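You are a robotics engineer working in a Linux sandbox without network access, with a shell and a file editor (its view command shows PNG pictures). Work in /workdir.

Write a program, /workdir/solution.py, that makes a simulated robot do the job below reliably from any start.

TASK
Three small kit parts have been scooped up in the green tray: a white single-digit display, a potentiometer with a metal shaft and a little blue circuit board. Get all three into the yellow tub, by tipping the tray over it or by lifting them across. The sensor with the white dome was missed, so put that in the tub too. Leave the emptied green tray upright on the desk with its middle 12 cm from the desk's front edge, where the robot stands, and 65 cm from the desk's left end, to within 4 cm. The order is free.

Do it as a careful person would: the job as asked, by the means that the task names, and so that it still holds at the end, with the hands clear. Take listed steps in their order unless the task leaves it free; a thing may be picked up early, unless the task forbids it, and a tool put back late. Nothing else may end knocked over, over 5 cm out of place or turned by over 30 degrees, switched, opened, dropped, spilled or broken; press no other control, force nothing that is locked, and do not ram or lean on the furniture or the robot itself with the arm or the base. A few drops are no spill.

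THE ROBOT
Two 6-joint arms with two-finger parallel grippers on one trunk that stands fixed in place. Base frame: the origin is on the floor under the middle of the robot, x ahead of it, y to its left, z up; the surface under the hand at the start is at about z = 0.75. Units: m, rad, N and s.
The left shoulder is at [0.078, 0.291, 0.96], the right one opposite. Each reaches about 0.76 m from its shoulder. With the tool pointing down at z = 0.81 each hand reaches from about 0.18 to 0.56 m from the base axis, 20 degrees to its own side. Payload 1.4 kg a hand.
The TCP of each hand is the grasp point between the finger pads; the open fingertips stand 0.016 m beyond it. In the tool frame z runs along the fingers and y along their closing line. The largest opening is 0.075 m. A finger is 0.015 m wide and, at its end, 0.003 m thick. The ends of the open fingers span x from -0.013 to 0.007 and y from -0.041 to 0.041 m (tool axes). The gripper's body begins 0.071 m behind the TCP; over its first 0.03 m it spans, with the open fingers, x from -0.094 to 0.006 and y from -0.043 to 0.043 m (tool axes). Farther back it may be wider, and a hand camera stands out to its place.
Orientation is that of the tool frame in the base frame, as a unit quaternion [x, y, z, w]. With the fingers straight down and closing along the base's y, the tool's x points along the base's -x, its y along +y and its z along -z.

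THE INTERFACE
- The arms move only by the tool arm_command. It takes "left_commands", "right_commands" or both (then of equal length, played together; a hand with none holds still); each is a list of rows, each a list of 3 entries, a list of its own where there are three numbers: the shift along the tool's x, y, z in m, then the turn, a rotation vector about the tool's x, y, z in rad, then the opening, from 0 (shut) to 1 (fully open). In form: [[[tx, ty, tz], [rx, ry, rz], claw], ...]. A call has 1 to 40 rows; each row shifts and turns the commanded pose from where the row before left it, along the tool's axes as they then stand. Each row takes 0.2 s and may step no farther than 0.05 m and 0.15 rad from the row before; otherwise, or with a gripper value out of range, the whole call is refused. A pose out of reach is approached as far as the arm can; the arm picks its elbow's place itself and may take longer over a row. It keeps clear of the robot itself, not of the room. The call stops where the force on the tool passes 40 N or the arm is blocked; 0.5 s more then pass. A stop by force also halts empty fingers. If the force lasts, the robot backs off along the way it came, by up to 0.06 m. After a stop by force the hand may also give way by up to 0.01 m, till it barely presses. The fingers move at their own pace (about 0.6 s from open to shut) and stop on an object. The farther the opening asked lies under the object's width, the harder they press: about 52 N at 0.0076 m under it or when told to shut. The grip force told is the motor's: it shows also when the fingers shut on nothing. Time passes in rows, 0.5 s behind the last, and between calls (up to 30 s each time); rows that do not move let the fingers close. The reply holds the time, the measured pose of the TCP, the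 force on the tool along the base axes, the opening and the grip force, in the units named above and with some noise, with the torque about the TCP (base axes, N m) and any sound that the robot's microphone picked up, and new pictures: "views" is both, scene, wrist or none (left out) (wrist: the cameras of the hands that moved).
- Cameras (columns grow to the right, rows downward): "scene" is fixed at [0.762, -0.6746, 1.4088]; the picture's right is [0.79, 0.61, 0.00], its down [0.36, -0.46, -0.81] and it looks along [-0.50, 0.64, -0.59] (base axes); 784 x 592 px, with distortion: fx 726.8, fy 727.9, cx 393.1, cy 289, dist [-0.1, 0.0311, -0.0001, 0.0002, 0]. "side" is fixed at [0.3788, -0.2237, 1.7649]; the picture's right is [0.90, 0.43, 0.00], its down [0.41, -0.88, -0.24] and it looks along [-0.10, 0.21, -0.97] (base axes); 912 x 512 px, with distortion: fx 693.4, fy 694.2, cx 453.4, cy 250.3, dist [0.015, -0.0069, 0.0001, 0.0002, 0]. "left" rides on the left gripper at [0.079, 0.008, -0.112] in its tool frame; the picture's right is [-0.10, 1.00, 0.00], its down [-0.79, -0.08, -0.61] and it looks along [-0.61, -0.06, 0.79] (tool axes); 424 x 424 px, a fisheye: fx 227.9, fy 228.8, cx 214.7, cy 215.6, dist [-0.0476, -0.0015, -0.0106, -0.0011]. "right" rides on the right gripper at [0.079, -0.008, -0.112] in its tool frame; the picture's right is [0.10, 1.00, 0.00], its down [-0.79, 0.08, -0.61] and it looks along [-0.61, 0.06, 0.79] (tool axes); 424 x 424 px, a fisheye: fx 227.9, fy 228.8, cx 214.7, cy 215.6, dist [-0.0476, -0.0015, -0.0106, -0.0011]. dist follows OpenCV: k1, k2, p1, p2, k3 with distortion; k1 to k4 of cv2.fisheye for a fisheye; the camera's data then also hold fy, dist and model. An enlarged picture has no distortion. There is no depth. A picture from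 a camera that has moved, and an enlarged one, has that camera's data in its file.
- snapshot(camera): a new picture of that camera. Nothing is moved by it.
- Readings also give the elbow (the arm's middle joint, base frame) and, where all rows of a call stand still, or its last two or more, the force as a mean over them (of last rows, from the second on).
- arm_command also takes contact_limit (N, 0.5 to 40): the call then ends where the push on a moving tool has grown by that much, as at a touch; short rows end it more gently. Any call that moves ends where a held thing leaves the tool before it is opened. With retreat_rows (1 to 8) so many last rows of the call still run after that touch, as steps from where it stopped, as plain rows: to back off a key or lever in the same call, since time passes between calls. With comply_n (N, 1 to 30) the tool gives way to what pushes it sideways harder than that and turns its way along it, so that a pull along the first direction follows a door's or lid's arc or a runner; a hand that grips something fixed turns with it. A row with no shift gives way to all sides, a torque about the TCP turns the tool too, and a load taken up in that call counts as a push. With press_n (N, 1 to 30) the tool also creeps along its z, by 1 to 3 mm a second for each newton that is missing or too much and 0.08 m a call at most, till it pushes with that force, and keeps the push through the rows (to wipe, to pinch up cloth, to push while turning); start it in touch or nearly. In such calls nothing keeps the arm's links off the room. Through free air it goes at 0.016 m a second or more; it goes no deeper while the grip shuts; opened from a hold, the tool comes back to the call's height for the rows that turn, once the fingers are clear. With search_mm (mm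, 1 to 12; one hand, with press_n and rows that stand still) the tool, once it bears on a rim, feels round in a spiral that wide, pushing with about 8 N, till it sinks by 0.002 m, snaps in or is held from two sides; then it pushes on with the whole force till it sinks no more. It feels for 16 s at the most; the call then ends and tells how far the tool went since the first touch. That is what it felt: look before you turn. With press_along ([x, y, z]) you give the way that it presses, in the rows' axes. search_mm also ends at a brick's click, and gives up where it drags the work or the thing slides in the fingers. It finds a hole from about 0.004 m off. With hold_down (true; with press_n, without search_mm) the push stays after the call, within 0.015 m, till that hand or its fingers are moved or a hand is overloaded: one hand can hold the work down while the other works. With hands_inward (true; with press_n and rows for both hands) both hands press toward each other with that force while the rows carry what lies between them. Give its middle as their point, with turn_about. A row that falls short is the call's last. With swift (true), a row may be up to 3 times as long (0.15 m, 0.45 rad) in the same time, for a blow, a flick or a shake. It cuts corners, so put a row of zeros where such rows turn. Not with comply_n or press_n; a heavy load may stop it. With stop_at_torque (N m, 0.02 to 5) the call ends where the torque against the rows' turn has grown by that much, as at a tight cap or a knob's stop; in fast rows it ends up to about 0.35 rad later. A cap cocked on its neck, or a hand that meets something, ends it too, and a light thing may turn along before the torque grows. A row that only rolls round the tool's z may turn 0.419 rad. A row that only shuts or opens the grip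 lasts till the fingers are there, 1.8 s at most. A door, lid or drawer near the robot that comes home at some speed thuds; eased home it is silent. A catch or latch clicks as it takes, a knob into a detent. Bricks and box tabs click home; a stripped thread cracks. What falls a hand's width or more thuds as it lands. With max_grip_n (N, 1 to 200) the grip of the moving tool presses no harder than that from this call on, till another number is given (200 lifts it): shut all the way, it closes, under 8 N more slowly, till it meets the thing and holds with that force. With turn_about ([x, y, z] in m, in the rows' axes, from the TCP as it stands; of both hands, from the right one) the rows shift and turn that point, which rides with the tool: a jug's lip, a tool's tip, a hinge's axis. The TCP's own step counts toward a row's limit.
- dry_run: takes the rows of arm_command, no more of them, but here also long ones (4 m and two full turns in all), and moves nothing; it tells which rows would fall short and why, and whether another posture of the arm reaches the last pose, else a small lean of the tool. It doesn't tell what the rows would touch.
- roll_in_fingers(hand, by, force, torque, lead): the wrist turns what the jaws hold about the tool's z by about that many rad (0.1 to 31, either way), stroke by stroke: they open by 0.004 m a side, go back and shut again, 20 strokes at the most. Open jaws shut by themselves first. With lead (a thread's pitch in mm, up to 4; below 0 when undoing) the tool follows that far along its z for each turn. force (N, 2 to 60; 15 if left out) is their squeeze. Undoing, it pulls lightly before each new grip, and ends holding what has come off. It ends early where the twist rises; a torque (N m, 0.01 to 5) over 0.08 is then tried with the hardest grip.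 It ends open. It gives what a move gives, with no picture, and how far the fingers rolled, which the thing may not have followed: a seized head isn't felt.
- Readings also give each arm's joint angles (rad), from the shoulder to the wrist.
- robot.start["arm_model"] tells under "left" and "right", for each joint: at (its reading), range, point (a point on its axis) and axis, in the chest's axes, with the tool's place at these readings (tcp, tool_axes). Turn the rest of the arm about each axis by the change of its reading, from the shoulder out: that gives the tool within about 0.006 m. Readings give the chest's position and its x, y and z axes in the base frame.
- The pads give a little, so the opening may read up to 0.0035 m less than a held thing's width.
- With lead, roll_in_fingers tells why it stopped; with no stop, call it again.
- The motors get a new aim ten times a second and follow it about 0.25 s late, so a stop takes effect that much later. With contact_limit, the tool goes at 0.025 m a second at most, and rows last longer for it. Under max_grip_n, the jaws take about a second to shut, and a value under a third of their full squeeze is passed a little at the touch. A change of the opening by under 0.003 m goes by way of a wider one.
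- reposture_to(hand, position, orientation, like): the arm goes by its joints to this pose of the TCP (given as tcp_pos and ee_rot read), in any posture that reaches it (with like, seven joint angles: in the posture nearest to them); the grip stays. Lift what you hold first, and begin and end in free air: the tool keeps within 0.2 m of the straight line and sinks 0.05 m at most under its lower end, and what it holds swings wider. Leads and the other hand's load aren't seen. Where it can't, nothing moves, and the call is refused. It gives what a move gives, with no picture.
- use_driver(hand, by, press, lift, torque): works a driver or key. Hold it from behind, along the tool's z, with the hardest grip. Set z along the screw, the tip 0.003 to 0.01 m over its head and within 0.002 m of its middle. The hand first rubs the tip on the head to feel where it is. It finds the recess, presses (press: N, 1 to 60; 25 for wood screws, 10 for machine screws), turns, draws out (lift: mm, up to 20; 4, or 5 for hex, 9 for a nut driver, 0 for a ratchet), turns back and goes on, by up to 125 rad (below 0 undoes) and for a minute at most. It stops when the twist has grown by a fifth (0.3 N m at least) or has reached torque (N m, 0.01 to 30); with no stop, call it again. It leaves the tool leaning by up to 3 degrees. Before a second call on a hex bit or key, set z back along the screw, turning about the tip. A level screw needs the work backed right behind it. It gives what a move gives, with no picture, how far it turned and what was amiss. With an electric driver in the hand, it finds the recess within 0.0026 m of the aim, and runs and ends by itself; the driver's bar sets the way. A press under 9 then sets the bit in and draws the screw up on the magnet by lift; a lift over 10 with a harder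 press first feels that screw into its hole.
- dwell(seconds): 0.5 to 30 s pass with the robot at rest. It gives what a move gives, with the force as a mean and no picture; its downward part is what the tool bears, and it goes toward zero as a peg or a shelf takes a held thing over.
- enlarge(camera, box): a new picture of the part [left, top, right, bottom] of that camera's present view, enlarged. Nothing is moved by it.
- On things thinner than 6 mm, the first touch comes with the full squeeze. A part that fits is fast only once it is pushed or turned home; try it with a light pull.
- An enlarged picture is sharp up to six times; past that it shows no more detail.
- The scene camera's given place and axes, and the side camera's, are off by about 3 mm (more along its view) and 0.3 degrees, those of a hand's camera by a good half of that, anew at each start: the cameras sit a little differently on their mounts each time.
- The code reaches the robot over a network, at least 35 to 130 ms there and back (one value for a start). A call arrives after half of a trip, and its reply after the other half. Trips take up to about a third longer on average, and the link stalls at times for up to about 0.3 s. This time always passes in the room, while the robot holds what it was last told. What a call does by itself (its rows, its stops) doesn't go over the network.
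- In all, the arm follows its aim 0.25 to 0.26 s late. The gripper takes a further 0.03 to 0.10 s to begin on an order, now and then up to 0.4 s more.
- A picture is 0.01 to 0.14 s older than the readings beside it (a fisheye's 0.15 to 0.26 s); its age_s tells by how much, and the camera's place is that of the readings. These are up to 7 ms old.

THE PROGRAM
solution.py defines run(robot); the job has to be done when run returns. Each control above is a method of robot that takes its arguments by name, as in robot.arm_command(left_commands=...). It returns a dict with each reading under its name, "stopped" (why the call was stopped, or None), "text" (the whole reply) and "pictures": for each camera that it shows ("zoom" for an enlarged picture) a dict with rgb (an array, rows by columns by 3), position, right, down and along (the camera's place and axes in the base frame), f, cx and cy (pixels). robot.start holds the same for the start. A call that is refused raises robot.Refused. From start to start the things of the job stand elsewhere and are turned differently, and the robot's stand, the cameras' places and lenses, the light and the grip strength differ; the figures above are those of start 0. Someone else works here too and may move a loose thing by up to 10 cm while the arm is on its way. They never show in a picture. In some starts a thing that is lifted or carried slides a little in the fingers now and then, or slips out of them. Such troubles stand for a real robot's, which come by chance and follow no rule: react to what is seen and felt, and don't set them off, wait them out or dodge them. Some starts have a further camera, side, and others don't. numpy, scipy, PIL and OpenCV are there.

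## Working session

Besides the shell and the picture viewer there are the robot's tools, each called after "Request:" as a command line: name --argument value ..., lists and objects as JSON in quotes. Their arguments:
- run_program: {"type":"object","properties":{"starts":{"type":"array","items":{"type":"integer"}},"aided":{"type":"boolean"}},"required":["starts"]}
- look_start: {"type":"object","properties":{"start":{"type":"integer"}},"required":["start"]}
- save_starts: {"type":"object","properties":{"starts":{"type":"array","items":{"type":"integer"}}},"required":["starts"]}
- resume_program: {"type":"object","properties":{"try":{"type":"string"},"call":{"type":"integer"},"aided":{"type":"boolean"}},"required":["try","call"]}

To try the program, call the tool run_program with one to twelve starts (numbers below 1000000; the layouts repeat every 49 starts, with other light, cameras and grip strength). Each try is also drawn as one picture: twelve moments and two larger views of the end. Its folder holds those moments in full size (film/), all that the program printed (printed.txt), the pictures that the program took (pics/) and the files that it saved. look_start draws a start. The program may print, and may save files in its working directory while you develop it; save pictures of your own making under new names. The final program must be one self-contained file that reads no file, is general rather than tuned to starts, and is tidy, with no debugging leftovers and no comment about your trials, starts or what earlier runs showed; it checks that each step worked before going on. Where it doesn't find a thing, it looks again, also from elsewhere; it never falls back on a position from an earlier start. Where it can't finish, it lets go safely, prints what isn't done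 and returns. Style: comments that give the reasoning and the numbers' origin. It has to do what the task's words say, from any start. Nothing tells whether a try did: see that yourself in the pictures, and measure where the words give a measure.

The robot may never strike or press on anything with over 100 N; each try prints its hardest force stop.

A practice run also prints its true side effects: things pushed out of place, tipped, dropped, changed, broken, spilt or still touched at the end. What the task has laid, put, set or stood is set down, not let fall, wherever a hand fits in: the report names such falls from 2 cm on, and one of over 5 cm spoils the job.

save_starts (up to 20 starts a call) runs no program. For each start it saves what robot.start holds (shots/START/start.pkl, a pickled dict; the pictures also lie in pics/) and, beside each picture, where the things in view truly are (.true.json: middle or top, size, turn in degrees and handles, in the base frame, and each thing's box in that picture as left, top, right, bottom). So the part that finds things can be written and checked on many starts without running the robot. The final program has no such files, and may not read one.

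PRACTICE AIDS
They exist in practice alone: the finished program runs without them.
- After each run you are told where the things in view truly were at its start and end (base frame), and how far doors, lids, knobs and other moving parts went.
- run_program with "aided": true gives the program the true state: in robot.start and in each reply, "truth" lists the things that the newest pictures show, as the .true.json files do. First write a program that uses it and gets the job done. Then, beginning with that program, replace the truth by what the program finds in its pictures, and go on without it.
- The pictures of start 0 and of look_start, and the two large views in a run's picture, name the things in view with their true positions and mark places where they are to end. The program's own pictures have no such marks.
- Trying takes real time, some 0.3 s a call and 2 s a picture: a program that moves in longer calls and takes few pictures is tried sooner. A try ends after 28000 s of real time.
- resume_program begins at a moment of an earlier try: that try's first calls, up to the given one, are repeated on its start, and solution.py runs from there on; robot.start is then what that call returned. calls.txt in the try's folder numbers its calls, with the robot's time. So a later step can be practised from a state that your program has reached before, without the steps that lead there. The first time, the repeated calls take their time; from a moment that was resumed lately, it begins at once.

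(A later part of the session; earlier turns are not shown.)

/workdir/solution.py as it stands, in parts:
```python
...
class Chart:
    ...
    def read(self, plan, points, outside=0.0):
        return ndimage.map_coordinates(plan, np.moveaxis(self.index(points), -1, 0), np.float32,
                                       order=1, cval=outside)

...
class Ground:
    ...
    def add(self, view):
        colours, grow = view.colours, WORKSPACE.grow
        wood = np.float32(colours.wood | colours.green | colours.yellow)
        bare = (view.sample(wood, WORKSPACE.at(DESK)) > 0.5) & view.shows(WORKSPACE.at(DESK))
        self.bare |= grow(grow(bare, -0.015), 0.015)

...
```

```bash
cd /workdir; cmp solution.py /tmp/final_072.py && echo same; python - <<'E'
import numpy as np, glob
from PIL import Image
# desk, desk turn, tray end, tub start, tub end, tub yaw, four things
R={8039:((.7,-.2),90,(.334,.105),(.306,-.112),(.306,-.112),-50,[(.294,-.127),(.314,-.112),(.291,-.097),(.328,-.104)]),
8043:((.75,-.2),90,(.383,.1),(.389,-.068),(.389,-.068),174,[(.388,-.082),(.402,-.05),(.38,-.073),(.41,-.08)]),
8047:((.75,-.1),90,(.377,.18),(.439,.088),(.44,.089),-102,[(.441,.106),(.439,.07),(.419,.107),(.462,.106)]),
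8051:((.7,-.15),90,(.334,.142),(.371,-.076),(.37,-.077),17,[(.382,-.076),(.352,-.084),(.378,-.09),(.368,-.061)]),
8055:((.7,-.15),90,(.336,.137),(.378,.05),(.377,.05),7,[(.387,.034),(.398,.046),(.376,.067),(.366,.052)]),
8059:((.75,-.1),90,(.377,.19),(.344,.012),(.345,.012),-16,[(.351,.024),(.344,.002),(.324,.017),(.375,.027)]),
8063:((.65,-.2),90,(.292,.095),(.322,-.052),(.322,-.052),4,[(.336,-.053),(.302,-.056),(.325,-.034),(.325,-.054)]),
8067:((.601,-.318),135,(.554,.158),(.418,.093),(.418,.093),-149,[(.436,.107),(.422,.086),(.404,.107),(.408,.078)]),
8071:((.65,-.15),90,(.278,.156),(.362,-.083),(.362,-.085),-128,[(.375,-.064),(.346,-.096),(.38,-.094),(.367,-.072)]),
8075:((.389,-.601),135,(.335,-.138),(.203,-.17),(.203,-.17),172,[(.226,-.177),(.201,-.163),(.199,-.189),(.202,-.166)]),
8079:((.65,-.2),90,(.289,.109),(.275,-.06),(.276,-.061),-151,[(.293,-.048),(.289,-.077),(.266,-.043),(.283,-.07)]),
8083:((.75,-.15),90,(.373,.152),(.384,-.038),(.384,-.038),51,[(.399,-.028),(.395,-.046),(.367,-.019),(.362,-.034)])}
o=Image.new('RGB',(4*392,3*296))
for k,(s,(d,a,t,u0,u,y,th)) in enumerate(R.items()):
    g=np.add(d,(-.37,.3) if a==90 else (-.0495,.4737)); c,n=np.cos(np.radians(y)),np.sin(np.radians(y))
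    loc=np.subtract(th,u)@np.array([[c,-n],[n,c]])
    print(s,'tray off',round(1000*np.linalg.norm(g-t)),'tub moved',round(1000*np.linalg.norm(np.subtract(u,u0))),'farthest in tub (half side 37)',round(1000*abs(loc).max()), open(f'runs/073_start{s}/printed.txt').read().split('\n')[:-1])
    f=sorted(glob.glob(f'runs/073_start{s}/pics/*_scene.png'))[-1]
    o.paste(Image.open(f).convert('RGB').resize((392,296)),(392*(k%4),296*(k//4)))
o.save('/tmp/m.png')
E
grep -n "^import\|^from\|open(\|pickle\|truth" solution.py; wc -l solution.py
```

```text
same
8039 tray off 6 tub moved 0 farthest in tub (half side 37) 22 ['Trouble in take_sensor: the fingers met something on their way in', 'Done.']
8043 tray off 3 tub moved 0 farthest in tub (half side 37) 22 ['Done.']
8047 tray off 20 tub moved 1 farthest in tub (half side 37) 24 ['Done.']
8051 tray off 9 tub moved 1 farthest in tub (half side 37) 19 ['Done.']
8055 tray off 14 tub moved 1 farthest in tub (half side 37) 20 ['Done.']
8059 tray off 10 tub moved 1 farthest in tub (half side 37) 25 ['Done.']
8063 tray off 13 tub moved 0 farthest in tub (half side 37) 20 ['Done.']
8067 tray off 3 tub moved 0 farthest in tub (half side 37) 23 ['Done.']
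8071 tray off 6 tub moved 2 farthest in tub (half side 37) 25 ['Done.']
8075 tray off 12 tub moved 0 farthest in tub (half side 37) 24 ['Done.']
8079 tray off 13 tub moved 1 farthest in tub (half side 37) 21 ['Done.']
8083 tray off 7 tub moved 0 farthest in tub (half side 37) 25 ['Done.']
6:from the hand that is to take it. Since the arms' readings are some degrees off, each close
12:from collections import Counter, namedtuple
13:from contextlib import suppress
14:from copy import copy
15:from functools import cached_property, partial
16:from itertools import islice
18:import cv2
19:import numpy as np
20:from scipy import ndimage
21:from scipy.linalg import block_diag
22:from scipy.optimize import least_squares
23:from scipy.spatial.transform import Rotation
2438 solution.py
```

View /tmp/m.png

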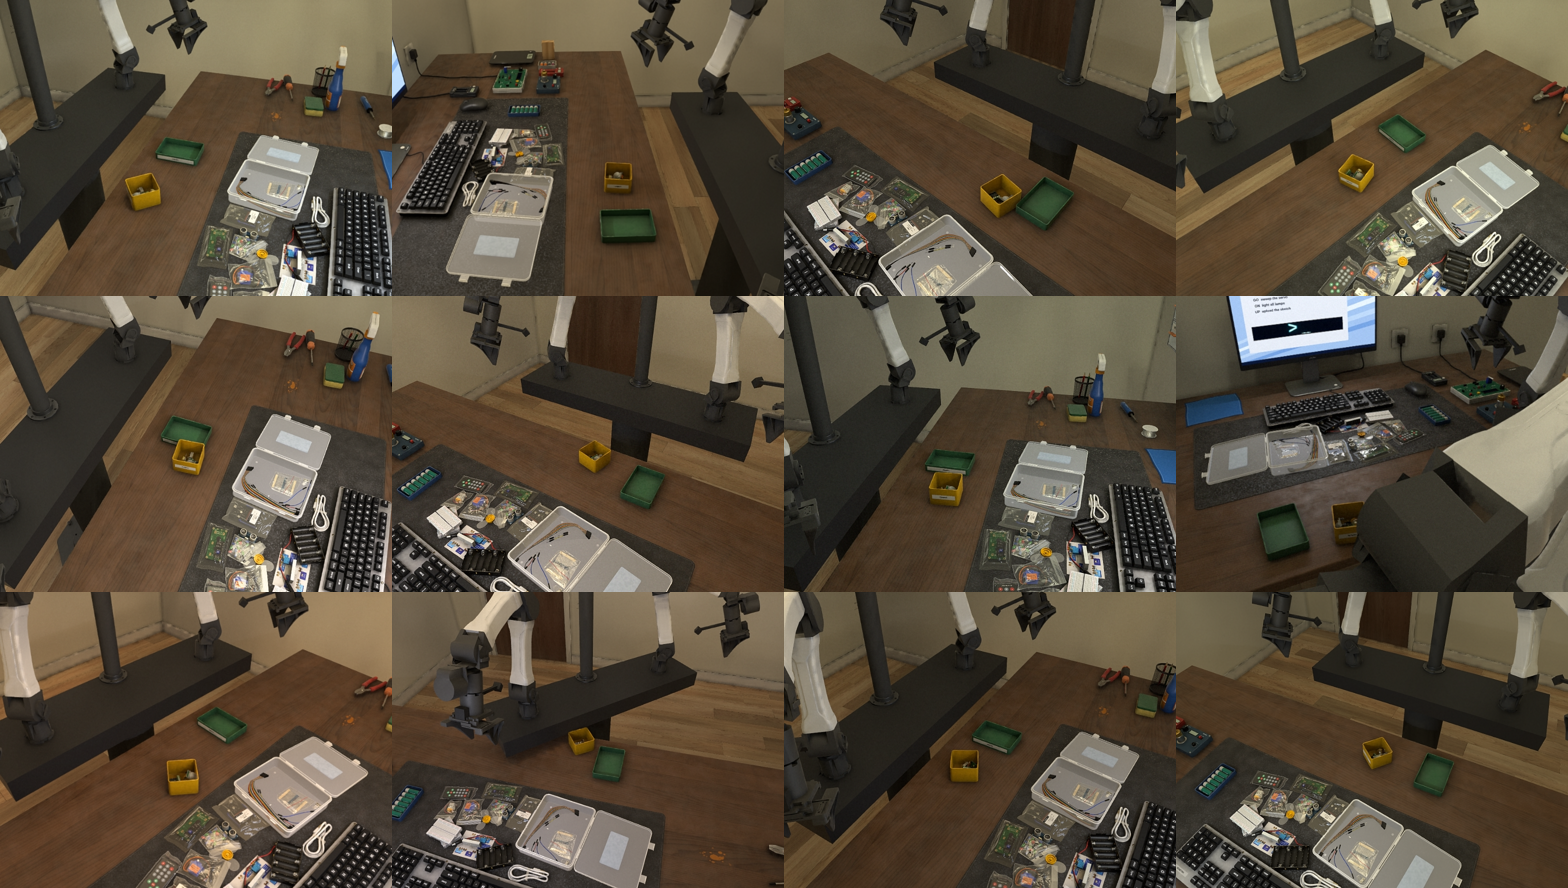

